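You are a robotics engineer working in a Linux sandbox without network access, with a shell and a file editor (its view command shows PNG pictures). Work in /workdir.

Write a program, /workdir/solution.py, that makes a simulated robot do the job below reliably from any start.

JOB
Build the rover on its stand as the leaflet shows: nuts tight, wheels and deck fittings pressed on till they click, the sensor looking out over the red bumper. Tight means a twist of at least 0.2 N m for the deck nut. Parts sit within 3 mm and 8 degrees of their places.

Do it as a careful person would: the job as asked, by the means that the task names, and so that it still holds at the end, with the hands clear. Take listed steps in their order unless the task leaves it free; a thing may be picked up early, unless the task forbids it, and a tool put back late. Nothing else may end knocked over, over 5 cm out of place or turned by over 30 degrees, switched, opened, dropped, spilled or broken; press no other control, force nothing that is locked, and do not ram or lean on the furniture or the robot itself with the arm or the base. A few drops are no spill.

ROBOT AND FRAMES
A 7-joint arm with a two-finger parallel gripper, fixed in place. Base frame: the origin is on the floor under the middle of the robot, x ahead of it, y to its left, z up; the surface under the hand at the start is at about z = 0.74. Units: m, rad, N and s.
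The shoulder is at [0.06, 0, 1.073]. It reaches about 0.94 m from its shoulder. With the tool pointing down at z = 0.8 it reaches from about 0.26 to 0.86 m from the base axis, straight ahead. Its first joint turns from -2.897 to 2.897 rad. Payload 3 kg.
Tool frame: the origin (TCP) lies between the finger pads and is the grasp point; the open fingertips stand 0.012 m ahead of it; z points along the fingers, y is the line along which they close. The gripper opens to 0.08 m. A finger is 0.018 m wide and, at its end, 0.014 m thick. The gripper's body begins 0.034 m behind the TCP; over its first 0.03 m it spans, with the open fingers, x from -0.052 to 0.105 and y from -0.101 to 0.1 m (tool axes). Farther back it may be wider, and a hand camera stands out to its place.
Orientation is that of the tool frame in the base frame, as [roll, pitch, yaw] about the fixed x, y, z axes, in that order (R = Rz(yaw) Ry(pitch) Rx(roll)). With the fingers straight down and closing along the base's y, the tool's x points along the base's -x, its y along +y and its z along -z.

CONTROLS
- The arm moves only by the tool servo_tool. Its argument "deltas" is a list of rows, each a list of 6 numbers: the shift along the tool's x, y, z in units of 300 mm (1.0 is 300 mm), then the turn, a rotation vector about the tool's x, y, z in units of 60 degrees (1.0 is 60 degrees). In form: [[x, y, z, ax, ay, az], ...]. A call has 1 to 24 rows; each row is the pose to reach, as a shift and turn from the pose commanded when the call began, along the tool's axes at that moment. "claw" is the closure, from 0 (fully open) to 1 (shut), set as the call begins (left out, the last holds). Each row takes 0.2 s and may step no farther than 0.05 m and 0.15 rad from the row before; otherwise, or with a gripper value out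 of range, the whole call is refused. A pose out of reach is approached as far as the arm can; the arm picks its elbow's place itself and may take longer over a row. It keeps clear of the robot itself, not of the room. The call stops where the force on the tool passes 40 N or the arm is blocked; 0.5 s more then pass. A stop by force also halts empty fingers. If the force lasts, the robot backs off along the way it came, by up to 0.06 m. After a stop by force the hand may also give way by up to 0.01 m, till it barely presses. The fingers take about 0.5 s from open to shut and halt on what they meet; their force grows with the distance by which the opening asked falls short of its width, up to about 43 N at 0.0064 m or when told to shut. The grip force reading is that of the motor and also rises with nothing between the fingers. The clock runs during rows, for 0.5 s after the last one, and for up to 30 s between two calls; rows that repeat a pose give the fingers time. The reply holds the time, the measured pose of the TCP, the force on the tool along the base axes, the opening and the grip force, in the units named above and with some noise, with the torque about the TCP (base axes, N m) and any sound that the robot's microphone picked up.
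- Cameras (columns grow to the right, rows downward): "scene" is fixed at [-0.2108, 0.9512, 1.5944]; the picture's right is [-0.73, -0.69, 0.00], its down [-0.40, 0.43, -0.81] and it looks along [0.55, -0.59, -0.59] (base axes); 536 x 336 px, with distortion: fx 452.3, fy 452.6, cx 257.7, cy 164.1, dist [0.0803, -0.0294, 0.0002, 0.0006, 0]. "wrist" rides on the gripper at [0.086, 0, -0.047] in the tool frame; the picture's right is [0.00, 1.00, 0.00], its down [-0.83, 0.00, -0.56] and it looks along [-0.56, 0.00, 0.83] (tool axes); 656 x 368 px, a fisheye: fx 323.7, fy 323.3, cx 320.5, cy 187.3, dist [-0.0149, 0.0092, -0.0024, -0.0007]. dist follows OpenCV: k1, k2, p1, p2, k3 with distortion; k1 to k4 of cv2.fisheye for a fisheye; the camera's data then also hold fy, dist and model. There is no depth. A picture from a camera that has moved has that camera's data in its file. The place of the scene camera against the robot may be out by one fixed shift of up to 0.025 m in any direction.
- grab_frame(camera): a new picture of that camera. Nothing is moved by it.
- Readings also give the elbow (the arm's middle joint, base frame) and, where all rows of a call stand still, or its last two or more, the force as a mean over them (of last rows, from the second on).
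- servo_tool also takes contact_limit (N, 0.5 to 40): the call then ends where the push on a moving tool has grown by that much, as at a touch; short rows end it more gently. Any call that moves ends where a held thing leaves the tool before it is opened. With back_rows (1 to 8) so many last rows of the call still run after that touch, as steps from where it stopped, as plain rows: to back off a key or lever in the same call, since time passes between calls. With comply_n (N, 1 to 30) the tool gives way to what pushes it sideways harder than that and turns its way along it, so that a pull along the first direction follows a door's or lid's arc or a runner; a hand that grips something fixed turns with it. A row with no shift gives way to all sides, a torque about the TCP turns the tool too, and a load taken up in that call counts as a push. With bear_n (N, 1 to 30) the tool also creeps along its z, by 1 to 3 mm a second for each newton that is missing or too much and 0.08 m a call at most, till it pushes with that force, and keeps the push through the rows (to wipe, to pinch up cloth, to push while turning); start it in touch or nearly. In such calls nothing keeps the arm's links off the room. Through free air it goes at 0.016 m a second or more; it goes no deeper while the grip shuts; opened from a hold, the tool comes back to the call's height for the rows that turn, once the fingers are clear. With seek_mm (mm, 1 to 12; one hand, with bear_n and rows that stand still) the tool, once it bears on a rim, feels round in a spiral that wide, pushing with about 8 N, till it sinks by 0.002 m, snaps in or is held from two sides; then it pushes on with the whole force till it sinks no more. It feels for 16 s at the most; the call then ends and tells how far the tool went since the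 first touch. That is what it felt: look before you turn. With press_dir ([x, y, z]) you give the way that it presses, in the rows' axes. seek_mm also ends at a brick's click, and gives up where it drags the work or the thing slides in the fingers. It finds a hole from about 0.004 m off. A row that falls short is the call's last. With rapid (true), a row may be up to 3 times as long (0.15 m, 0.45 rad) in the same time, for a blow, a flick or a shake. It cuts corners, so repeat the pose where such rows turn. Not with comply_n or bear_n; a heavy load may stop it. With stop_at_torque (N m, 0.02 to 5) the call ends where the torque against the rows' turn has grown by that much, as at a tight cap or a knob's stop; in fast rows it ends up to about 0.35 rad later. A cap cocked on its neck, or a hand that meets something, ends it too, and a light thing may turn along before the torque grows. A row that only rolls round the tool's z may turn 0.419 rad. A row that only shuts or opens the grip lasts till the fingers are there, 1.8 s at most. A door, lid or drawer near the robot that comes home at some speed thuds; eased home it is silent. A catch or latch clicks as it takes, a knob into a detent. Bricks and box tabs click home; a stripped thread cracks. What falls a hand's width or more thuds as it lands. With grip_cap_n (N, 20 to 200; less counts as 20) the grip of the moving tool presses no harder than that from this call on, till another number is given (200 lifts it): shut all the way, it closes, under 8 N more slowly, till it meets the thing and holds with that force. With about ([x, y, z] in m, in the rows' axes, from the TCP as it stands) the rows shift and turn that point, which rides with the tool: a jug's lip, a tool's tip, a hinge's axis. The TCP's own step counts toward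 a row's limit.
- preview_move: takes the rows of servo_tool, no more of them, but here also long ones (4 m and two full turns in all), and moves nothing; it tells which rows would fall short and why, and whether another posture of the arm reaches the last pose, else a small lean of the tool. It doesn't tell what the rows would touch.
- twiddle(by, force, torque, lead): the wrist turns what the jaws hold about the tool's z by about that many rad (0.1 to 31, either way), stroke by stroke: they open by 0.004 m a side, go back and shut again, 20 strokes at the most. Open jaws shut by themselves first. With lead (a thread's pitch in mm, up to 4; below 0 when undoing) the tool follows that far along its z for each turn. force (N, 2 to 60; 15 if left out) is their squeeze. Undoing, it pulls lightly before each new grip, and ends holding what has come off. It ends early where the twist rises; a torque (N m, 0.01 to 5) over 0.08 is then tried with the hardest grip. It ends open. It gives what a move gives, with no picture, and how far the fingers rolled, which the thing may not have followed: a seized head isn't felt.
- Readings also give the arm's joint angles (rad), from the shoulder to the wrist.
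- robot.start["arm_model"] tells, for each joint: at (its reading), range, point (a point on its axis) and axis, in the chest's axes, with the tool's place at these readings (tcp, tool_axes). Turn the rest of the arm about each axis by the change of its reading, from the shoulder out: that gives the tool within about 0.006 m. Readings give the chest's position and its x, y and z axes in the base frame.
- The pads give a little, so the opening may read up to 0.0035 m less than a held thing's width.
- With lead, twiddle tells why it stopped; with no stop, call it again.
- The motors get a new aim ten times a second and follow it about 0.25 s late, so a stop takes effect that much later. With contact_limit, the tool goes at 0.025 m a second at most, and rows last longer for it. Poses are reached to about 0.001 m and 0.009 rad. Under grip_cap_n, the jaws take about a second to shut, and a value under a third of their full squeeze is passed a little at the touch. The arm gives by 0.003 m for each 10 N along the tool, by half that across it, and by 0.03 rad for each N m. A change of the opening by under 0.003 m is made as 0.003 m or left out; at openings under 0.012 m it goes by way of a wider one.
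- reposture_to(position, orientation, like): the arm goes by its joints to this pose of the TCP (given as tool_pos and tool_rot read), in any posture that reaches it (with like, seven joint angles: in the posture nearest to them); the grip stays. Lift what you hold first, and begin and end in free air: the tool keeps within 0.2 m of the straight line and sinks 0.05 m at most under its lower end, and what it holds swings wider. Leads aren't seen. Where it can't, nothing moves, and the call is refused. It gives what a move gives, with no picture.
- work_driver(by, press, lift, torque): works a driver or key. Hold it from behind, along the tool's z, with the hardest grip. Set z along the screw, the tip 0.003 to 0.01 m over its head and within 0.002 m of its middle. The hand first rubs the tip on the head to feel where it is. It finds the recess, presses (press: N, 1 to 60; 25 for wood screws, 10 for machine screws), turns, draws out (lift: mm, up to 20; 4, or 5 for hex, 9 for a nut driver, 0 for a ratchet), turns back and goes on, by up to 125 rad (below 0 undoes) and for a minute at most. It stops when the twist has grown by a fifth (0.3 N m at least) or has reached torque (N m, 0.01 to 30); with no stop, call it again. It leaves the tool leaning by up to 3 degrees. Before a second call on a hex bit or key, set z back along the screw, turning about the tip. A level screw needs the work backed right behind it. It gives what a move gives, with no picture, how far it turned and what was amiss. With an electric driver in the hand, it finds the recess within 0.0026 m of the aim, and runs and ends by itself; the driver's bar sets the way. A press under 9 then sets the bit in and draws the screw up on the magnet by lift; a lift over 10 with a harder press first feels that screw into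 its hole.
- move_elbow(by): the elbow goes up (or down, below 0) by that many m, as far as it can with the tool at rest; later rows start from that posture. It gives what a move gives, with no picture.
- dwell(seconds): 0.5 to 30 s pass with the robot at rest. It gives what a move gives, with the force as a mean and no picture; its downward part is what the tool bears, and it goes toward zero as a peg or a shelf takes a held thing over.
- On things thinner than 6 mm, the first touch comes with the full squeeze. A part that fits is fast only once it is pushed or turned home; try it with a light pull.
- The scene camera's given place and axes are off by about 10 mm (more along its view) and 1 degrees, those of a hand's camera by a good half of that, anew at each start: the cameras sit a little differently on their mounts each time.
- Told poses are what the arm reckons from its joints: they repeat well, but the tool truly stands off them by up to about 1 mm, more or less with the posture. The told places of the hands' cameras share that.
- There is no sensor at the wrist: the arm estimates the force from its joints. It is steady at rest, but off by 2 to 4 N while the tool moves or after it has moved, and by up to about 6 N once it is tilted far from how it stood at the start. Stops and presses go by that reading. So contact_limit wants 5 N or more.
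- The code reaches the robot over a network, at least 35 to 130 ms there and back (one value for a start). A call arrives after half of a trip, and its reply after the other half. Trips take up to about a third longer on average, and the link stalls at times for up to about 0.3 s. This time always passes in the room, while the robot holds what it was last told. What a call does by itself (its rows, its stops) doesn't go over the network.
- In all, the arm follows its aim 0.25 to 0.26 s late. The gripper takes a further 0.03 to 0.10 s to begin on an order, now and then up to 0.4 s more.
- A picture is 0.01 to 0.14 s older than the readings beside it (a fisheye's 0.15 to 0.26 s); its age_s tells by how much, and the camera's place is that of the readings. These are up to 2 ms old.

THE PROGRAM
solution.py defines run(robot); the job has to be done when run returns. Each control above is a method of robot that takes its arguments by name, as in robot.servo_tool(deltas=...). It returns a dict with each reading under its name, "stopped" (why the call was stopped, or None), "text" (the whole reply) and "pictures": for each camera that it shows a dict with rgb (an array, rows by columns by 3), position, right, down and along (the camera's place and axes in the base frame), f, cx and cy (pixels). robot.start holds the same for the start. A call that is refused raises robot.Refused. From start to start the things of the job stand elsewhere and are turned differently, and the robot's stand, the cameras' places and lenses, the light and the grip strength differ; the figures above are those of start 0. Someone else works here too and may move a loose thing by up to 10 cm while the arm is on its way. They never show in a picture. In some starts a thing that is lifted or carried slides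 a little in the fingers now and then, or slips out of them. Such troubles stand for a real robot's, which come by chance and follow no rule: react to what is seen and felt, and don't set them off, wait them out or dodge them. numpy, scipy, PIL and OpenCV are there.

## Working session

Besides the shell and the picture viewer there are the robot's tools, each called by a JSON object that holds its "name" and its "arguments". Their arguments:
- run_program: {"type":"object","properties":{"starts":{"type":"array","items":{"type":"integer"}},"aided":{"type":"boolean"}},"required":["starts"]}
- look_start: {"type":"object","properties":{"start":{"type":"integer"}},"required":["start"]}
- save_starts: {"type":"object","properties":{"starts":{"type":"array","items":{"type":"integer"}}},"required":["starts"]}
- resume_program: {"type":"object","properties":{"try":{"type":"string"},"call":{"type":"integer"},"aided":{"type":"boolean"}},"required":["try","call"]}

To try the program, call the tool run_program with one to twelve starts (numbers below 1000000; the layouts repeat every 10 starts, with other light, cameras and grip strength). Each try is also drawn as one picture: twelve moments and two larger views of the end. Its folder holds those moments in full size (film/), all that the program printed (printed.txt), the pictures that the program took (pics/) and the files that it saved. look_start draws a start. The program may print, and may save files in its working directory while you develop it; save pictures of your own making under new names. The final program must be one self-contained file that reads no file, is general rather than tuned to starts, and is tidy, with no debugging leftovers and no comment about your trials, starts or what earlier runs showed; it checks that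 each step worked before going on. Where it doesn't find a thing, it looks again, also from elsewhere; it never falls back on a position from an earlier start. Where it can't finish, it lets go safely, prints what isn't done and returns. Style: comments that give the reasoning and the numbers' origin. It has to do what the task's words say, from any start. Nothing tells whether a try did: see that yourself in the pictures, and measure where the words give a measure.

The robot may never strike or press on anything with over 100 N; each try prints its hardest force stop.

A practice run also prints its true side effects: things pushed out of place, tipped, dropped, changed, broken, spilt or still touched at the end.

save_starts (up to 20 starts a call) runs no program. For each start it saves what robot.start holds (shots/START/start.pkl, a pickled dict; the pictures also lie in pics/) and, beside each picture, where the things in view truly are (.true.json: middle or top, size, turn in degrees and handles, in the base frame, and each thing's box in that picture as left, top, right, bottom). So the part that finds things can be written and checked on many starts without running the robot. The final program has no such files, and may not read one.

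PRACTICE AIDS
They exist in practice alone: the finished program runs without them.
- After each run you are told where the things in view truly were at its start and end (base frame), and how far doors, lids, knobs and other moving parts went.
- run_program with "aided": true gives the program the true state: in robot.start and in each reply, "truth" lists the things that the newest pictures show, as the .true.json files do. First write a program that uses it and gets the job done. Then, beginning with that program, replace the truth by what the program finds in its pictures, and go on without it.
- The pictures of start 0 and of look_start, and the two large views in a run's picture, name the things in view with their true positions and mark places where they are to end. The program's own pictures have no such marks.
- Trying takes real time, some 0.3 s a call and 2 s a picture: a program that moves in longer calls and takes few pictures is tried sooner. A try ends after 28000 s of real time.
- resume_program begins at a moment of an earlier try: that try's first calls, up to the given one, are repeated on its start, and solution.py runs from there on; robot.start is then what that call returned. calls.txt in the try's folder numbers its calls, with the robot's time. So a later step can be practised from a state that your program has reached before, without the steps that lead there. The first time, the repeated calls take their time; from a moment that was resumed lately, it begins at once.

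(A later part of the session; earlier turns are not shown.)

{"name": "run_program", "arguments": {"starts": [60010,60121,60232,60343,60454,60565,60676,60787,60898,60909]}}

```text
start 60010: the program ran to its end; ended at 1513 s after 451 calls; force stops 1, the hardest at 40 N; side effects: none; picture: runs/028_start60010/film.png
truly, at the start (base frame, m): power pack middle [0.572, 0.292, 0.749], turned -106.0 degrees; drive motor middle [0.453, 0.334, 0.751], turned 4.0 degrees; drive motor middle [0.331, 0.385, 0.751], turned 172.0 degrees; drive motor middle [0.312, 0.313, 0.751], turned 19.0 degrees; drive motor middle [0.537, 0.397, 0.751], turned 173.0 degrees; rover deck middle [0.481, -0.001, 0.75], turned -89.0 degrees; spacer middle [0.448, 0.245, 0.751], turned -12.0 degrees; spacer middle [0.448, 0.537, 0.751], turned -49.0 degrees; rover wheel middle [0.524, 0.487, 0.773], turned 30.0 degrees; rover wheel middle [0.434, -0.176, 0.773], turned 8.0 degrees; rover wheel middle [0.61, 0.537, 0.773], turned 30.0 degrees; rover wheel middle [0.533, -0.163, 0.773], turned 8.0 degrees; deck nut middle [0.549, -0.097, 0.747], turned -8.0 degrees; beacon light middle [0.29, 0.238, 0.748], turned 14.0 degrees; deck nut middle [0.451, -0.256, 0.747], turned -37.0 degrees; beacon light middle [0.456, -0.106, 0.748], turned -161.0 degrees
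truly, at the end (base frame, m): drive motor middle [0.494, 0.228, 0.805], turned -180.0 degrees; drive motor middle [0.416, 0.228, 0.805], turned 0.0 degrees; rover deck middle [0.443, 0.181, 0.826], turned -90.0 degrees; rover wheel middle [0.397, 0.246, 0.805], turned 5.0 degrees; rover wheel middle [0.514, 0.115, 0.805], turned 5.0 degrees; rover wheel middle [0.513, 0.246, 0.805], turned 5.0 degrees; rover wheel middle [0.398, 0.115, 0.805], turned 5.0 degrees; deck nut middle [0.508, 0.18, 0.827], turned -10.0 degrees; beacon light middle [0.36, 0.143, 0.832], turned 176.0 degrees; deck nut middle [0.404, 0.18, 0.827], turned -40.0 degrees; beacon light middle [0.36, 0.219, 0.832], turned 58.0 degrees; control unit middle [0.455, 0.181, 0.831], turned 90.0 degrees; distance sensor middle [0.359, 0.181, 0.843], turned -90.0 degrees; rover chassis middle [0.456, 0.18, 0.812], turned -90.0 degrees; leaflet middle [0.769, 0.113, 0.873], turned -93.0 degrees; wheel cradle middle [0.485, -0.17, 0.745], turned -82.0 degrees
Trying again, because the sensor is not where it was.
Trying again, because the arm finds no way to get there.
The rover is built.

start 60121: the program ran to its end; ended at 1359 s after 481 calls; force stops 0; side effects: none; picture: runs/028_start60121/film.png
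truly, at the start (base frame, m): power pack middle [0.582, 0.344, 0.749], turned -161.0 degrees; drive motor middle [0.557, 0.225, 0.751], turned 40.0 degrees; drive motor middle [0.314, 0.163, 0.751], turned -130.0 degrees; drive motor middle [0.439, 0.157, 0.751], turned 31.0 degrees; drive motor middle [0.473, 0.314, 0.751], turned -135.0 degrees; rover deck middle [0.795, -0.036, 0.75], turned -49.0 degrees; spacer middle [0.625, 0.254, 0.751], turned -176.0 degrees; spacer middle [0.497, 0.44, 0.751], turned 172.0 degrees; rover wheel middle [0.317, 0.282, 0.773], turned 60.0 degrees; rover wheel middle [0.834, -0.151, 0.773], turned 50.0 degrees; rover wheel middle [0.366, 0.368, 0.773], turned 60.0 degrees; rover wheel middle [0.898, -0.075, 0.773], turned 50.0 degrees; deck nut middle [0.723, 0.088, 0.747], turned -68.0 degrees; beacon light middle [0.575, -0.076, 0.748], turned 98.0 degrees; deck nut middle [0.647, 0.014, 0.747], turned 143.0 degrees; beacon light middle [0.556, -0.023, 0.748], turned -130.0 degrees
truly, at the end (base frame, m): drive motor middle [0.624, 0.034, 0.805], turned 43.0 degrees; drive motor middle [0.68, 0.088, 0.805], turned -137.0 degrees; rover deck middle [0.61, 0.087, 0.826], turned -47.0 degrees; rover wheel middle [0.622, 0.008, 0.805], turned -135.0 degrees; rover wheel middle [0.616, 0.183, 0.805], turned -135.0 degrees; rover wheel middle [0.531, 0.104, 0.805], turned 48.0 degrees; rover wheel middle [0.706, 0.088, 0.805], turned -140.0 degrees; deck nut middle [0.656, 0.132, 0.827], turned -129.0 degrees; beacon light middle [0.523, 0.058, 0.832], turned 51.0 degrees; deck nut middle [0.581, 0.06, 0.827], turned 63.0 degrees; beacon light middle [0.576, 0.003, 0.832], turned -162.0 degrees; control unit middle [0.619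, 0.096, 0.831], turned -47.0 degrees; distance sensor middle [0.549, 0.03, 0.843], turned -46.0 degrees; rover chassis middle [0.619, 0.096, 0.812], turned -46.0 degrees; leaflet middle [0.902, 0.236, 0.873], turned -42.0 degrees; wheel cradle middle [0.866, -0.113, 0.745], turned -40.0 degrees
Trying again, because the part slipped out.
Trying again, because the power pack did not come along.
Trying again, because the motor is not squarely in the fingers.
The rover is built.

start 60232: the program ran to its end; ended at 459 s after 158 calls; force stops 0; side effects: none; picture: runs/028_start60232/film.png
truly, at the start (base frame, m): power pack middle [0.13, 0.767, 0.749], turned -38.0 degrees; drive motor middle [0.263, 0.573, 0.751], turned 67.0 degrees; drive motor middle [0.142, 0.53, 0.751], turned -139.0 degrees; drive motor middle [0.231, 0.338, 0.751], turned 8.0 degrees; drive motor middle [0.191, 0.452, 0.751], turned -120.0 degrees; rover deck middle [0.455, 0.351, 0.75], turned -51.0 degrees; spacer middle [0.352, 0.61, 0.751], turned 51.0 degrees; spacer middle [0.058, 0.515, 0.751], turned 60.0 degrees; rover wheel middle [-0.009, 0.636, 0.773], turned 32.0 degrees; rover wheel middle [0.501, 0.211, 0.773], turned 19.0 degrees; rover wheel middle [0.076, 0.688, 0.773], turned 32.0 degrees; rover wheel middle [0.596, 0.244, 0.773], turned 19.0 degrees; deck nut middle [0.743, 0.354, 0.747], turned -77.0 degrees; beacon light middle [0.447, 0.49, 0.748], turned 56.0 degrees; deck nut middle [0.322, 0.169, 0.747], turned -85.0 degrees; beacon light middle [0.477, 0.115, 0.748], turned -139.0 degrees
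truly, at the end (base frame, m): power pack middle [0.336, 0.449, 0.803], turned 135.0 degrees; drive motor middle [0.275, 0.455, 0.805], turned 45.0 degrees; drive motor middle [0.33, 0.51, 0.805], turned -136.0 degrees; drive motor middle [0.343, 0.388, 0.805], turned 45.0 degrees; rover deck middle [0.455, 0.351, 0.75], turned -51.0 degrees; spacer middle [0.352, 0.61, 0.751], turned 51.0 degrees; spacer middle [0.058, 0.515, 0.751], turned 60.0 degrees; rover wheel middle [-0.009, 0.636, 0.773], turned 32.0 degrees; rover wheel middle [0.501, 0.211, 0.773], turned 19.0 degrees; rover wheel middle [0.076, 0.688, 0.773], turned 32.0 degrees; rover wheel middle [0.596, 0.244, 0.773], turned 19.0 degrees; deck nut middle [0.743, 0.354, 0.747], turned -77.0 degrees; beacon light middle [0.535, 0.506, 0.748], turned -52.0 degrees; deck nut middle [0.322, 0.169, 0.747], turned -85.0 degrees; beacon light middle [0.477, 0.115, 0.748], turned -139.0 degrees; control unit middle [0.339, 0.255, 0.751], turned -36.0 degrees
Trying again, because the beacon is not where it was.
Trying again, because the part slipped out.
Trying again, because the part slipped out.
Trying again, because there is no way to take a motor.
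Trying again, because there is no way to take a motor.
Giving up, because there is no way to take a motor.
Not fitted: motor, spacer, spacer, deck, nut, nut, wheel, wheel, wheel, wheel, control unit, beacon, beacon, sensor.

start 60343: the program ran to its end; ended at 1390 s after 423 calls; force stops 0; side effects: none; picture: runs/028_start60343/film.png
truly, at the start (base frame, m): power pack middle [0.401, 0.656, 0.749], turned 73.0 degrees; drive motor middle [0.305, 0.609, 0.751], turned 45.0 degrees; drive motor middle [0.218, 0.603, 0.751], turned -149.0 degrees; drive motor middle [0.33, 0.545, 0.751], turned 42.0 degrees; drive motor middle [0.276, 0.699, 0.751], turned -154.0 degrees; rover deck middle [0.473, 0.332, 0.75], turned -139.0 degrees; spacer middle [0.467, 0.744, 0.751], turned 75.0 degrees; spacer middle [0.488, 0.608, 0.751], turned 13.0 degrees; rover wheel middle [0.119, 0.714, 0.773], turned 69.0 degrees; rover wheel middle [0.657, 0.264, 0.773], turned 52.0 degrees; rover wheel middle [0.154, 0.808, 0.773], turned 69.0 degrees; rover wheel middle [0.718, 0.343, 0.773], turned 52.0 degrees; deck nut middle [0.67, 0.476, 0.747], turned -112.0 degrees; beacon light middle [0.214, 0.529, 0.748], turned -124.0 degrees; deck nut middle [0.261, 0.482, 0.747], turned -157.0 degrees; beacon light middle [0.55, 0.219, 0.748], turned 172.0 degrees
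truly, at the end (base frame, m): rover deck middle [0.399, 0.512, 0.826], turned -45.0 degrees; rover wheel middle [0.32, 0.526, 0.805], turned 50.0 degrees; rover wheel middle [0.495, 0.514, 0.805], turned 50.0 degrees; rover wheel middle [0.402, 0.608, 0.805], turned 46.0 degrees; rover wheel middle [0.413, 0.433, 0.805], turned 50.0 degrees; deck nut middle [0.444, 0.556, 0.827], turned -127.0 degrees; beacon light middle [0.313, 0.48, 0.832], turned 177.0 degrees; deck nut middle [0.37, 0.483, 0.827], turned 168.0 degrees; beacon light middle [0.366, 0.426, 0.832], turned -21.0 degrees; control unit middle [0.407, 0.52, 0.831], turned -45.0 degrees; distance sensor middle [0.339, 0.453, 0.843], turned -45.0 degrees; rover chassis middle [0.407, 0.52, 0.812], turned -45.0 degrees; leaflet middle [0.643, 0.767, 0.873], turned -45.0 degrees
The rover is built.

start 60454: the program ran to its end; ended at 1246 s after 415 calls; force stops 0; side effects: none; picture: runs/028_start60454/film.png
truly, at the start (base frame, m): power pack middle [0.277, 0.768, 0.749], turned -45.0 degrees; drive motor middle [0.365, 0.562, 0.751], turned 66.0 degrees; drive motor middle [0.172, 0.579, 0.751], turned -160.0 degrees; drive motor middle [0.283, 0.382, 0.751], turned 20.0 degrees; drive motor middle [0.257, 0.525, 0.751], turned -110.0 degrees; rover deck middle [0.546, 0.367, 0.75], turned -44.0 degrees; spacer middle [0.307, 0.457, 0.751], turned -35.0 degrees; spacer middle [0.244, 0.628, 0.751], turned -83.0 degrees; rover wheel middle [0.036, 0.666, 0.773], turned 18.0 degrees; rover wheel middle [0.649, 0.274, 0.773], turned 40.0 degrees; rover wheel middle [0.131, 0.697, 0.773], turned 18.0 degrees; rover wheel middle [0.726, 0.339, 0.773], turned 40.0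 degrees; deck nut middle [0.216, 0.417, 0.747], turned -79.0 degrees; beacon light middle [0.525, 0.11, 0.748], turned -18.0 degrees; deck nut middle [0.483, 0.169, 0.747], turned -129.0 degrees; beacon light middle [0.581, 0.105, 0.748], turned -115.0 degrees
truly, at the end (base frame, m): drive motor middle [0.401, 0.511, 0.805], turned -136.0 degrees; drive motor middle [0.345, 0.457, 0.805], turned 44.0 degrees; rover deck middle [0.398, 0.441, 0.826], turned -46.0 degrees; rover wheel middle [0.402, 0.537, 0.805], turned 49.0 degrees; rover wheel middle [0.411, 0.362, 0.805], turned 49.0 degrees; rover wheel middle [0.319, 0.456, 0.805], turned 49.0 degrees; rover wheel middle [0.494, 0.443, 0.805], turned 49.0 degrees; deck nut middle [0.444, 0.486, 0.827], turned -136.0 degrees; beacon light middle [0.312, 0.41, 0.832], turned 102.0 degrees; deck nut middle [0.369, 0.413, 0.827], turned -116.0 degrees; beacon light middle [0.365, 0.356, 0.832], turned 89.0 degrees; control unit middle [0.407, 0.449, 0.831], turned 134.0 degrees; distance sensor middle [0.338, 0.382, 0.843], turned -45.0 degrees; rover chassis middle [0.406, 0.45, 0.812], turned -46.0 degrees; leaflet middle [0.558, 0.735, 0.873], turned -53.0 degrees; wheel cradle middle [0.685, 0.304, 0.745], turned -50.0 degrees
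Trying again, because the power pack did not come along.
Trying again, because the motor did not come along.
The rover is built.

start 60565: the program ran to its end; ended at 1361 s after 406 calls; force stops 0; side effects: none; picture: runs/028_start60565/film.png
truly, at the start (base frame, m): power pack middle [0.096, 0.677, 0.749], turned -34.0 degrees; drive motor middle [0.231, 0.622, 0.751], turned 37.0 degrees; drive motor middle [0.047, 0.612, 0.751], turned -134.0 degrees; drive motor middle [0.2, 0.521, 0.751], turned 46.0 degrees; drive motor middle [0.248, 0.751, 0.751], turned -160.0 degrees; rover deck middle [0.461, 0.4, 0.75], turned -53.0 degrees; spacer middle [0.156, 0.787, 0.751], turned 47.0 degrees; spacer middle [0.272, 0.546, 0.751], turned 69.0 degrees; rover wheel middle [0.016, 0.733, 0.773], turned 63.0 degrees; rover wheel middle [0.546, 0.287, 0.773], turned 16.0 degrees; rover wheel middle [0.061, 0.822, 0.773], turned 63.0 degrees; rover wheel middle [0.642, 0.315, 0.773], turned 16.0 degrees; deck nut middle [0.58, 0.52, 0.747], turned -23.0 degrees; beacon light middle [0.466, 0.131, 0.748], turned -61.0 degrees; deck nut middle [0.651, 0.209, 0.747], turned 18.0 degrees; beacon light middle [0.386, 0.632, 0.748], turned -171.0 degrees
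truly, at the end (base frame, m): drive motor middle [0.33, 0.581, 0.805], turned -136.0 degrees; drive motor middle [0.274, 0.527, 0.805], turned 44.0 degrees; rover deck middle [0.327, 0.511, 0.826], turned -46.0 degrees; rover wheel middle [0.248, 0.526, 0.805], turned -152.0 degrees; rover wheel middle [0.34, 0.432, 0.805], turned 49.0 degrees; rover wheel middle [0.332, 0.607, 0.805], turned 45.0 degrees; rover wheel middle [0.423, 0.512, 0.805], turned 49.0 degrees; deck nut middle [0.299, 0.483, 0.827], turned -14.0 degrees; beacon light middle [0.24, 0.481, 0.832], turned 87.0 degrees; deck nut middle [0.373, 0.555, 0.827], turned 21.0 degrees; beacon light middle [0.293, 0.426, 0.832], turned 22.0 degrees; control unit middle [0.335, 0.519, 0.831], turned 134.0 degrees; distance sensor middle [0.266, 0.453, 0.843], turned -46.0 degrees; rover chassis middle [0.336, 0.519, 0.812], turned -46.0 degrees; leaflet middle [0.57, 0.722, 0.873], turned -46.0 degrees; wheel cradle middle [0.594, 0.301, 0.745], turned -74.0 degrees
Trying again, because the beacon is not where it was.
The rover is built.

start 60676: the program ran to its end; ended at 1291 s after 417 calls; force stops 0; side effects: none; picture: runs/028_start60676/film.png
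truly, at the start (base frame, m): power pack middle [0.002, 0.695, 0.749], turned 105.0 degrees; drive motor middle [0.385, 0.57, 0.751], turned 34.0 degrees; drive motor middle [0.121, 0.495, 0.751], turned -136.0 degrees; drive motor middle [0.214, 0.497, 0.751], turned 61.0 degrees; drive motor middle [0.298, 0.464, 0.751], turned -100.0 degrees; rover deck middle [0.482, 0.368, 0.75], turned -46.0 degrees; spacer middle [0.268, 0.391, 0.751], turned -168.0 degrees; spacer middle [0.227, 0.85, 0.751], turned 121.0 degrees; rover wheel middle [0.106, 0.607, 0.773], turned 57.0 degrees; rover wheel middle [0.567, 0.204, 0.773], turned 42.0 degrees; rover wheel middle [0.16, 0.691, 0.773], turned 57.0 degrees; rover wheel middle [0.641, 0.271, 0.773], turned 42.0 degrees; deck nut middle [0.344, 0.283, 0.747], turned 127.0 degrees; beacon light middle [0.463, 0.588, 0.748], turned -44.0 degrees; deck nut middle [0.416, 0.238, 0.747], turned -170.0 degrees; beacon light middle [0.514, 0.083, 0.748], turned 3.0 degrees
truly, at the end (base frame, m): rover deck middle [0.399, 0.44, 0.826], turned -45.0 degrees; rover wheel middle [0.401, 0.536, 0.805], turned 50.0 degrees; rover wheel middle [0.411, 0.361, 0.805], turned 49.0 degrees; rover wheel middle [0.319, 0.455, 0.805], turned 49.0 degrees; rover wheel middle [0.494, 0.442, 0.805], turned 49.0 degrees; deck nut middle [0.444, 0.485, 0.827], turned 87.0 degrees; beacon light middle [0.313, 0.409, 0.832], turned -111.0 degrees; deck nut middle [0.37, 0.412, 0.827], turned -161.0 degrees; beacon light middle [0.366, 0.355, 0.832], turned 91.0 degrees; control unit middle [0.407, 0.448, 0.831], turned 135.0 degrees; distance sensor middle [0.339, 0.381, 0.843], turned -45.0 degrees; rover chassis middle [0.407, 0.449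, 0.812], turned -45.0 degrees; leaflet middle [0.543, 0.733, 0.873], turned -39.0 degrees; wheel cradle middle [0.601, 0.235, 0.745], turned -48.0 degrees; wheel cradle middle [0.13, 0.645, 0.745], turned -33.0 degrees
Trying again, because the part slipped out.
Trying again, because the part slipped out.
The rover is built.

start 60787: the program ran to its end; ended at 1250 s after 411 calls; force stops 0; side effects: none; picture: runs/028_start60787/film.png
truly, at the start (base frame, m): power pack middle [0.427, 0.706, 0.749], turned -118.0 degrees; drive motor middle [0.377, 0.629, 0.751], turned 31.0 degrees; drive motor middle [0.219, 0.686, 0.751], turned -139.0 degrees; drive motor middle [0.3, 0.557, 0.751], turned 40.0 degrees; drive motor middle [0.327, 0.726, 0.751], turned -124.0 degrees; rover deck middle [0.594, 0.443, 0.75], turned -52.0 degrees; spacer middle [0.114, 0.769, 0.751], turned 41.0 degrees; spacer middle [0.21, 0.561, 0.751], turned -122.0 degrees; rover wheel middle [0.259, 0.768, 0.773], turned 50.0 degrees; rover wheel middle [0.655, 0.233, 0.773], turned 62.0 degrees; rover wheel middle [0.323, 0.845, 0.773], turned 50.0 degrees; rover wheel middle [0.702, 0.321, 0.773], turned 62.0 degrees; deck nut middle [0.697, 0.12, 0.747], turned -17.0 degrees; beacon light middle [0.893, 0.284, 0.748], turned 25.0 degrees; deck nut middle [0.362, 0.455, 0.747], turned 65.0 degrees; beacon light middle [0.465, 0.335, 0.748], turned 70.0 degrees
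truly, at the end (base frame, m): rover deck middle [0.468, 0.512, 0.826], turned -45.0 degrees; rover wheel middle [0.471, 0.608, 0.805], turned 47.0 degrees; rover wheel middle [0.482, 0.433, 0.805], turned 50.0 degrees; rover wheel middle [0.389, 0.526, 0.805], turned 45.0 degrees; rover wheel middle [0.564, 0.514, 0.805], turned 50.0 degrees; deck nut middle [0.44, 0.484, 0.827], turned -6.0 degrees; beacon light middle [0.436, 0.427, 0.832], turned -178.0 degrees; deck nut middle [0.514, 0.557, 0.827], turned 22.0 degrees; beacon light middle [0.383, 0.48, 0.832], turned 149.0 degrees; control unit middle [0.477, 0.52, 0.831], turned 135.0 degrees; distance sensor middle [0.409, 0.453, 0.843], turned -45.0 degrees; rover chassis middle [0.477, 0.52, 0.812], turned -45.0 degrees; leaflet middle [0.618, 0.808, 0.873], turned -37.0 degrees; wheel cradle middle [0.677, 0.275, 0.745], turned -28.0 degrees; wheel cradle middle [0.291, 0.807, 0.745], turned -40.0 degrees
The rover is built.

start 60898: the program ran to its end; ended at 1364 s after 445 calls; force stops 0; side effects: none; picture: runs/028_start60898/film.png
truly, at the start (base frame, m): power pack middle [0.441, 0.665, 0.749], turned 124.0 degrees; drive motor middle [0.375, 0.698, 0.751], turned 54.0 degrees; drive motor middle [0.193, 0.602, 0.751], turned -170.0 degrees; drive motor middle [0.28, 0.527, 0.751], turned 55.0 degrees; drive motor middle [0.268, 0.696, 0.751], turned -168.0 degrees; rover deck middle [0.489, 0.43, 0.75], turned -56.0 degrees; spacer middle [0.106, 0.611, 0.751], turned -47.0 degrees; rover wheel middle [0.048, 0.7, 0.773], turned 26.0 degrees; rover wheel middle [0.569, 0.264, 0.773], turned 77.0 degrees; rover wheel middle [0.138, 0.744, 0.773], turned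 26.0 degrees; rover wheel middle [0.592, 0.361, 0.773], turned 77.0 degrees; deck nut middle [0.746, 0.304, 0.747], turned 37.0 degrees; beacon light middle [0.479, 0.242, 0.748], turned 170.0 degrees; deck nut middle [0.54, 0.13, 0.747], turned -53.0 degrees; beacon light middle [0.638, 0.226, 0.748], turned 122.0 degrees; control unit middle [0.369, 0.328, 0.751], turned -139.0 degrees
truly, at the end (base frame, m): rover deck middle [0.399, 0.511, 0.826], turned -44.0 degrees; rover wheel middle [0.401, 0.607, 0.805], turned 50.0 degrees; rover wheel middle [0.413, 0.432, 0.805], turned 50.0 degrees; rover wheel middle [0.319, 0.524, 0.805], turned 50.0 degrees; rover wheel middle [0.495, 0.514, 0.805], turned 50.0 degrees; deck nut middle [0.444, 0.557, 0.827], turned 45.0 degrees; beacon light middle [0.368, 0.425, 0.832], turned 35.0 degrees; deck nut middle [0.371, 0.483, 0.827], turned -49.0 degrees; beacon light middle [0.314, 0.478, 0.832], turned 48.0 degrees; control unit middle [0.407, 0.519, 0.831], turned 136.0 degrees; distance sensor middle [0.34, 0.451, 0.843], turned -44.0 degrees; rover chassis middle [0.407, 0.52, 0.812], turned -45.0 degrees; leaflet middle [0.665, 0.722, 0.873], turned -52.0 degrees; wheel cradle middle [0.581, 0.314, 0.745], turned -13.0 degrees
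Trying again, because the control unit did not find its seat.
Trying again, because the beacon did not find its seat.
Trying again, because the beacon is not where it was.
Trying again, because the sensor is not where it was.
The rover is built.

start 60909: the program ran to its end; ended at 1437 s after 500 calls; force stops 0; side effects: none; picture: runs/028_start60909/film.png
truly, at the start (base frame, m): power pack middle [0.519, 0.601, 0.749], turned -147.0 degrees; drive motor middle [0.393, 0.535, 0.751], turned 38.0 degrees; drive motor middle [0.24, 0.58, 0.751], turned -123.0 degrees; drive motor middle [0.291, 0.53, 0.751], turned 26.0 degrees; drive motor middle [0.34, 0.659, 0.751], turned -151.0 degrees; rover deck middle [0.666, 0.36, 0.75], turned 44.0 degrees; spacer middle [0.378, 0.385, 0.751], turned 111.0 degrees; spacer middle [0.244, 0.476, 0.751], turned 176.0 degrees; rover wheel middle [0.268, 0.691, 0.773], turned 58.0 degrees; rover wheel middle [0.592, 0.127, 0.773], turned 60.0 degrees; rover wheel middle [0.321, 0.776, 0.773], turned 58.0 degrees; rover wheel middle [0.642, 0.214, 0.773], turned 60.0 degrees; deck nut middle [0.676, 0.1, 0.747], turned 123.0 degrees; beacon light middle [0.752, 0.242, 0.748], turned 171.0 degrees; deck nut middle [0.614, 0.55, 0.747], turned 143.0 degrees; beacon light middle [0.781, 0.205, 0.748], turned -38.0 degrees
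truly, at the end (base frame, m): rover deck middle [0.47, 0.44, 0.826], turned -44.0 degrees; rover wheel middle [0.472, 0.536, 0.805], turned 50.0 degrees; rover wheel middle [0.565, 0.443, 0.805], turned 50.0 degrees; rover wheel middle [0.39, 0.453, 0.805], turned 47.0 degrees; rover wheel middle [0.484, 0.361, 0.805], turned 50.0 degrees; deck nut middle [0.441, 0.412, 0.827], turned 78.0 degrees; beacon light middle [0.385, 0.407, 0.832], turned 80.0 degrees; deck nut middle [0.515, 0.485, 0.827], turned 29.0 degrees; beacon light middle [0.439, 0.354, 0.832], turned -63.0 degrees; control unit middle [0.478, 0.449, 0.831], turned 136.0 degrees; distance sensor middle [0.411, 0.38, 0.843], turned -44.0 degrees; rover chassis middle [0.478, 0.449, 0.812], turned -45.0 degrees; leaflet middle [0.713, 0.683, 0.873], turned -47.0 degrees; wheel cradle middle [0.615, 0.168, 0.745], turned -30.0 degrees; wheel cradle middle [0.293, 0.731, 0.745], turned -32.0 degrees
Trying again, because the power pack did not find its seat.
Trying again, because the power pack is not squarely in the fingers.
Trying again, because the power pack did not find its seat.
Trying again, because the power pack did not find its seat.
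Trying again, because the beacon is not where it was.
Trying again, because the sensor is not where it was.
The rover is built.
```

```bash
cd /workdir; export OMP_NUM_THREADS=1; cat dev/ends.py; cat dev/rp.py; python3 dev/ends.py 028
```

```text
import sys,glob,cv2,numpy as np
ims=[]
for d in sorted(glob.glob(f'runs/{sys.argv[1]}_start*')):
    f=sorted(glob.glob(d+'/pics/*wrist.png'))[-1]; im=cv2.imread(f)[30:340,165:475]
    im=cv2.resize(im,(400,400),interpolation=cv2.INTER_CUBIC); cv2.putText(im,d.split('start')[1],(5,20),0,0.7,(0,0,255),2); ims.append(im)
while len(ims)%4: ims.append(0*ims[0])
cv2.imwrite('v/a.png',np.vstack([np.hstack(ims[i:i+4]) for i in range(0,len(ims),4)]))
# replay helper for runs of the final build
exec(open('dev/lib.py').read())
class Run:
    def __init__(s,name):
        s.d='runs/'+name
        s.F=sorted(glob.glob(s.d+'/pics/*wrist.png'),key=lambda f:int(f.split('/')[-1].split('_')[0]))
        s.G=[0]+[int(l.split()[0]) for l in open(s.d+'/calls.txt') if 'grab_frame' in l]
        s.mount=np.eye(4)
        P=[s.pic(c) for c in s.G[1:11]]
        ch=search(ROVER,1,[P[0]],[],lambda p:True,**UNTRUE)[0]; ch.T=levelled(ch.T)
        for _ in range(2): s.mount,share=calibrate(ch,P,s.mount)
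        s.fixed=[ch,Body(STAND,ch.T)]
        for p in P[:5]: p.T=p.told@s.mount
        s.chassis=ch; s.P=P; s.leaflet=find_leaflet(P[:5],ch)
        print('mount',s.mount[:3,3]/MM,share)
    def pic(s,c,opening=0.08):
        fn=s.F[s.G.index(c)]; j=json.load(open(fn[:-4]+'.json')); j['rgb']=cv2.imread(fn)[...,::-1].copy()
        T=frame(j['along'],j['right'],j['position'])@inv(CAMERA)
        return Picture(j,s.mount,fingers(T,opening))
```

View /workdir/v/a.png

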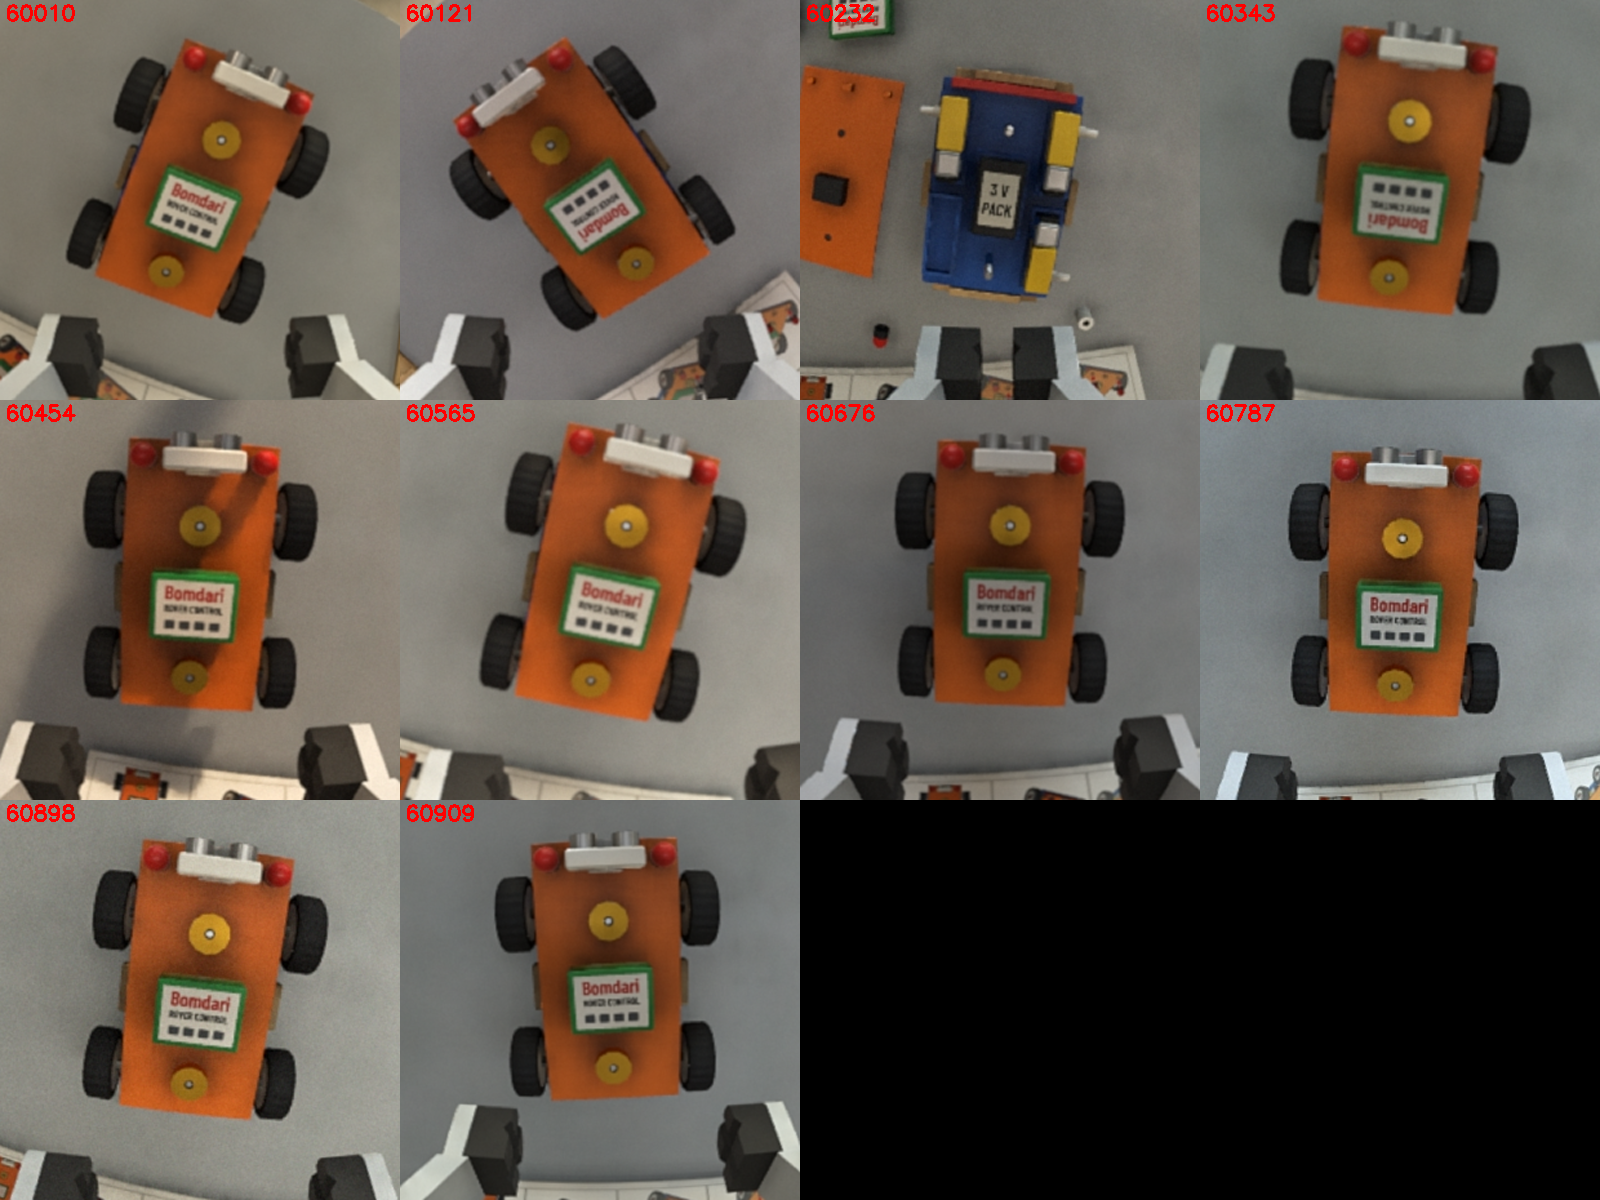

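View /workdir/runs/028_start60232/film.png

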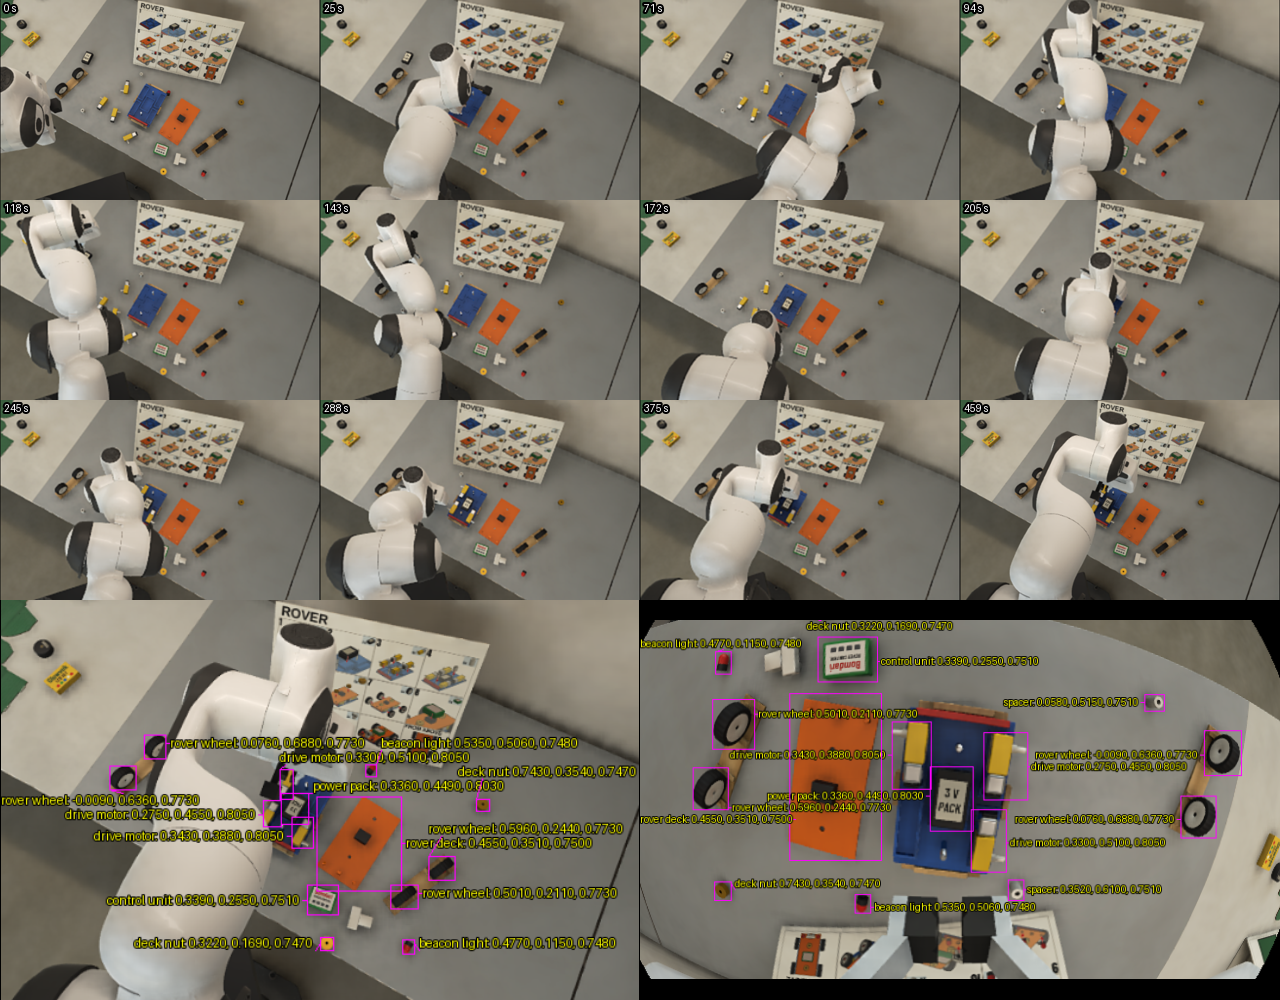

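```bash
cd /workdir; export OMP_NUM_THREADS=1; cat dev/pc.py; sed -n '112,160p' runs/028_start60232/calls.txt | tr '\n' ';'
```

```text
# pictures by call number: pc.py RUN call call ... -> v/a.png (3 a row)
import sys,glob,cv2,numpy as np
d='runs/'+sys.argv[1]
F=sorted(glob.glob(d+'/pics/*wrist.png'),key=lambda f:int(f.split('/')[-1].split('_')[0]))
G=[0]+[int(l.split()[0]) for l in open(d+'/calls.txt') if 'grab_frame' in l]
ims=[]
for c in sys.argv[2:]:
    i=G.index(int(c)); im=cv2.imread(F[i])[:,60:596].copy(); cv2.putText(im,f'call {c}',(5,20),0,0.7,(0,0,255),2); ims.append(im)
while len(ims)%3: ims.append(0*ims[0])
cv2.imwrite('v/a.png',np.vstack([np.hstack(ims[k:k+3]) for k in range(0,len(ims),3)]))
112 264.4 s grab_frame;113 267.8 s servo_tool;114 269.3 s servo_tool;115 270.9 s servo_tool;116 272.7 s servo_tool;117 274.3 s servo_tool;118 276.3 s servo_tool;119 277.1 s servo_tool;120 278.1 s servo_tool;121 279.5 s servo_tool;122 283.5 s servo_tool;123 284.2 s grab_frame;124 287.8 s servo_tool;125 288.8 s servo_tool;126 290.4 s servo_tool;127 294.1 s servo_tool;128 294.9 s servo_tool;129 295.9 s servo_tool;130 297.3 s servo_tool;131 298.4 s servo_tool;132 299.1 s grab_frame;133 301.7 s servo_tool;134 302.5 s grab_frame;135 306.9 s servo_tool;136 307.7 s grab_frame;137 320.3 s servo_tool;138 321.1 s grab_frame;139 326.5 s servo_tool;140 330.5 s servo_tool;141 331.2 s grab_frame;142 337.2 s servo_tool;143 341.6 s servo_tool;144 342.4 s grab_frame;145 375.2 s servo_tool;146 375.9 s grab_frame;147 378.5 s servo_tool;148 379.3 s grab_frame;149 383.6 s servo_tool;150 384.3 s grab_frame;151 416.8 s servo_tool;152 417.6 s grab_frame;153 420.3 s servo_tool;154 421.1 s grab_frame;155 425.2 s servo_tool;156 425.9 s grab_frame;157 458.1 s servo_tool;158 458.9 s grab_frame;
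```

```bash
cd /workdir; python3 dev/pc.py 028_start60232 123 132 134 136 138 141 144 146 148
```

```text
(no output)
```

View /workdir/v/a.png

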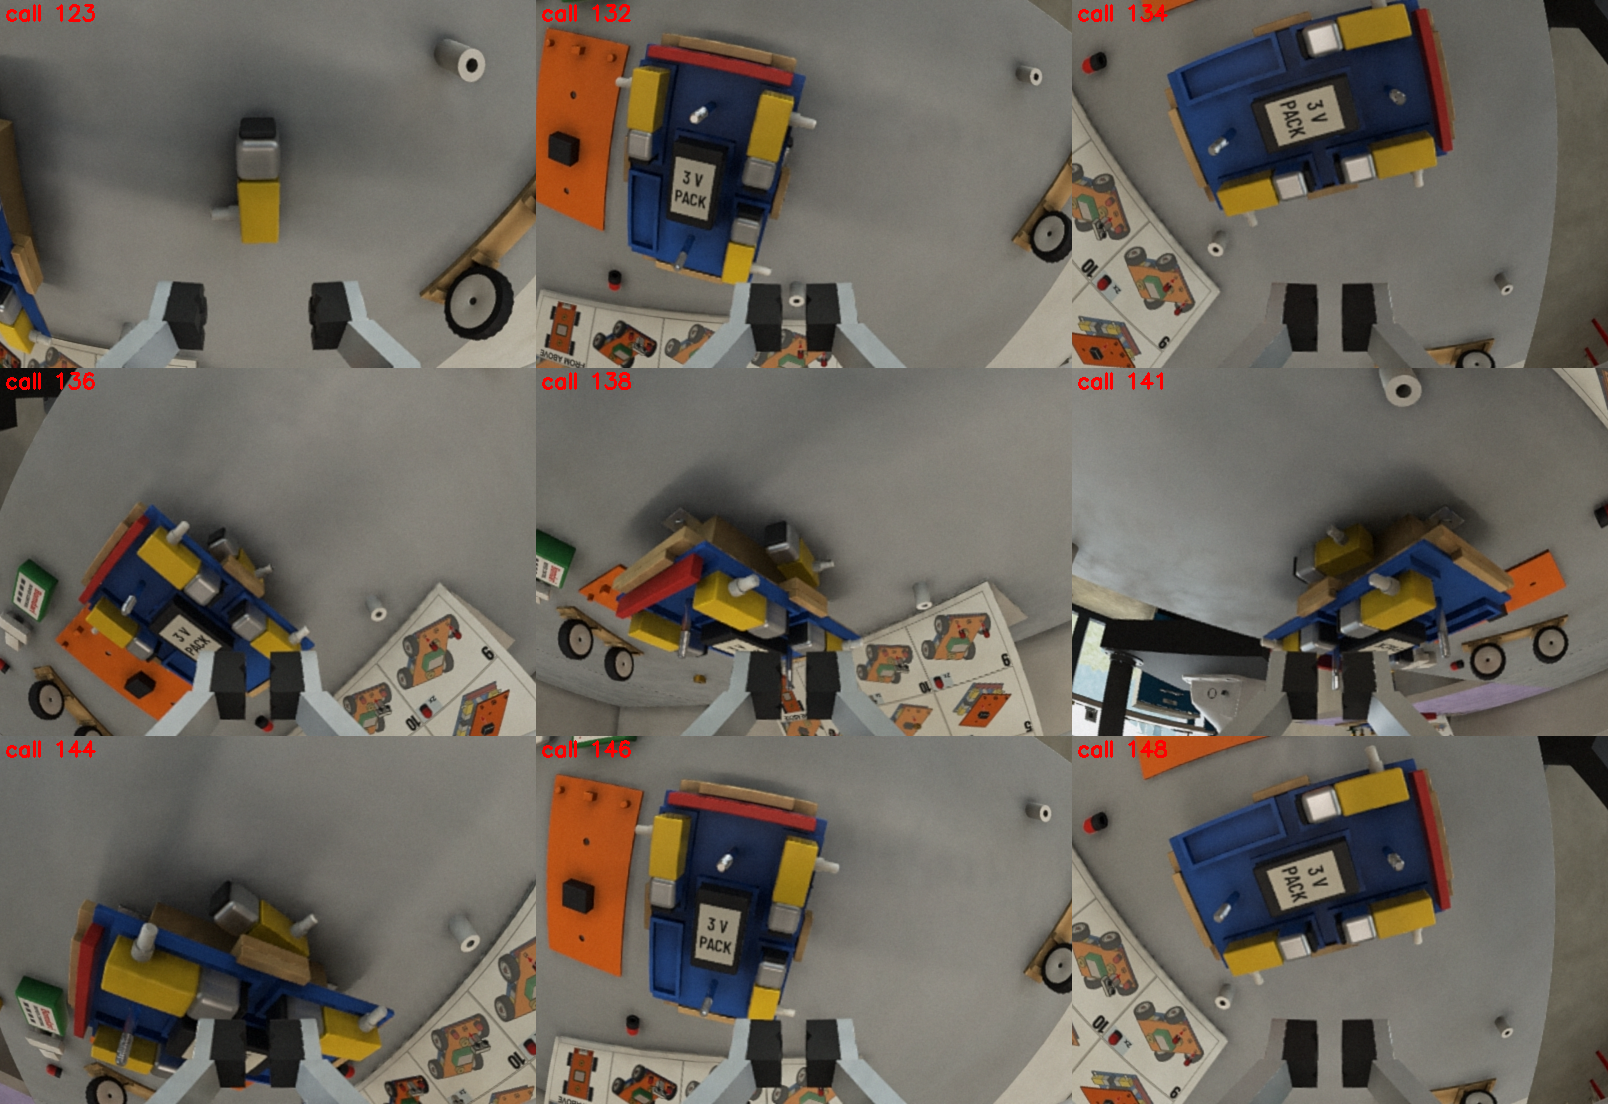

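```bash
cd /workdir && cmp solution.py v/cand_028.py && echo same && wc -l solution.py && python3 -c "import ast;ast.parse(open('solution.py').read());print('parses')" && grep -nE "open\(|pickle|imwrite|np\.save|np\.load|truth|#D|TODO|debug|start 0|trial|earlier run" solution.py | head -20; grep -n "^import\|^from" solution.py
```

```text
same
2275 solution.py
parses
742:        trials = [slide(picture, label, Part(kind, shift(*spot[:2]) @ rot_z(i * 15 * DEG) @ rest), 20, 1.2)
744:        rough += [t for i, t in enumerate(trials) if t[0] >= max(trials[i - 1][0], trials[(i + 1) % turns][0])]
946:    trials = []
954:                trials += [slide_outline(picture, slope, part) for part in parts]
955:    parts = [part for _, part in sorted(trials, key=lambda t: -t[0])[:20]]
1747:        for _ in range(2):  # the second time, each picture starts close to the truth
1952:        others, trials = near(part, self.scene.bodies()), []
1956:            trials.append((share, (part.middle - seen.middle)[2]))
1957:        share, drop = max(trials)
9:import functools
10:import heapq
11:import itertools
12:import time
14:import cv2
15:import numpy as np
16:from scipy.spatial.transform import Rotation
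```

```bash
cd /workdir && ls runs | tail -15 && sed -n 1,80p solution.py
```

```text
026_start50877
026_start50988
026_start51099
026_start51207
027_start50322
028_start60010
028_start60121
028_start60232
028_start60343
028_start60454
028_start60565
028_start60676
028_start60787
028_start60898
028_start60909
"""Builds the rover on its stand in the leaflet's order: power pack, motors, spacers, deck, nuts, wheels,
control unit, beacons, sensor.

Every thing is modelled by a few solids, whose edges are fitted to the wrist camera's pictures.  A survey finds
the chassis, the leaflet and the parts.  Each part is then looked at again from close by, taken, if need be turned
over by way of the table, and put on its seat.  A click, the depth reached, a picture or the twist tells whether
it is home.  After any trouble the place is looked over, and the work goes on from what is there.
"""
import functools
import heapq
import itertools
import time

import cv2
import numpy as np
from scipy.spatial.transform import Rotation

# ---------------------------------------------------------------------------
# Poses are 4 x 4 matrices.  Lengths are metres, except in the shape tables.
# ---------------------------------------------------------------------------
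MM = 0.001
DEG = np.pi / 180
EX, EY, EZ = np.eye(3)


def unit(v):
    v = np.asarray(v, float)
    return v / np.maximum(np.linalg.norm(v, axis=-1, keepdims=True), 1e-12)


def pose(p=(0, 0, 0), R=None):
    T = np.eye(4)
    T[:3, 3] = p
    if R is not None:
        T[:3, :3] = R
    return T


def shift(x=0.0, y=0.0, z=0.0):
    return pose((x, y, z))


def turn(vector):
    return pose(R=cv2.Rodrigues(np.asarray(vector, float))[0])


def rot_x(a):
    return turn(a * EX)


def rot_y(a):
    return turn(a * EY)


def rot_z(a):
    return turn(a * EZ)


def inv(T):
    return pose(-T[:3, :3].T @ T[:3, 3], T[:3, :3].T)


def apply(T, points):
    return np.asarray(points, float) @ T[:3, :3].T + T[:3, 3]


def moved(T, offset):
    """T displaced along the base axes."""
    return pose(T[:3, 3] + offset, T[:3, :3])


def rotvec(T):
    return Rotation.from_matrix(T[:3, :3]).as_rotvec()


def gap(A, B):
    """Distance and angle between two poses."""
    D = inv(A) @ B
    return np.linalg.norm(D[:3, 3]), np.linalg.norm(rotvec(D))
```

```bash
cd /workdir && for r in runs/028_*; do echo "== $r"; cat $r/printed.txt | cut -c1-200 | head -30; done; grep -n -i "force\|stop" runs/028_start60010/calls.txt | cut -c1-260 | head -20; head -5 runs/028_start60010/calls.txt | cut -c1-300
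```

```text
== runs/028_start60010
Trying again, because the sensor is not where it was.
Trying again, because the arm finds no way to get there.
The rover is built.
== runs/028_start60121
Trying again, because the part slipped out.
Trying again, because the power pack did not come along.
Trying again, because the motor is not squarely in the fingers.
The rover is built.
== runs/028_start60232
Trying again, because the beacon is not where it was.
Trying again, because the part slipped out.
Trying again, because the part slipped out.
Trying again, because there is no way to take a motor.
Trying again, because there is no way to take a motor.
Giving up, because there is no way to take a motor.
Not fitted: motor, spacer, spacer, deck, nut, nut, wheel, wheel, wheel, wheel, control unit, beacon, beacon, sensor.
== runs/028_start60343
The rover is built.
== runs/028_start60454
Trying again, because the power pack did not come along.
Trying again, because the motor did not come along.
The rover is built.
== runs/028_start60565
Trying again, because the beacon is not where it was.
The rover is built.
== runs/028_start60676
Trying again, because the part slipped out.
Trying again, because the part slipped out.
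The rover is built.
== runs/028_start60787
The rover is built.
== runs/028_start60898
Trying again, because the control unit did not find its seat.
Trying again, because the beacon did not find its seat.
Trying again, because the beacon is not where it was.
Trying again, because the sensor is not where it was.
The rover is built.
== runs/028_start60909
Trying again, because the power pack did not find its seat.
Trying again, because the power pack is not squarely in the fingers.
Trying again, because the power pack did not find its seat.
Trying again, because the power pack did not find its seat.
Trying again, because the beacon is not where it was.
Trying again, because the sensor is not where it was.
The rover is built.
1 1.8 s servo_tool
2 2.6 s grab_frame
3 5.1 s servo_tool
4 5.8 s grab_frame
5 7.7 s servo_tool
```

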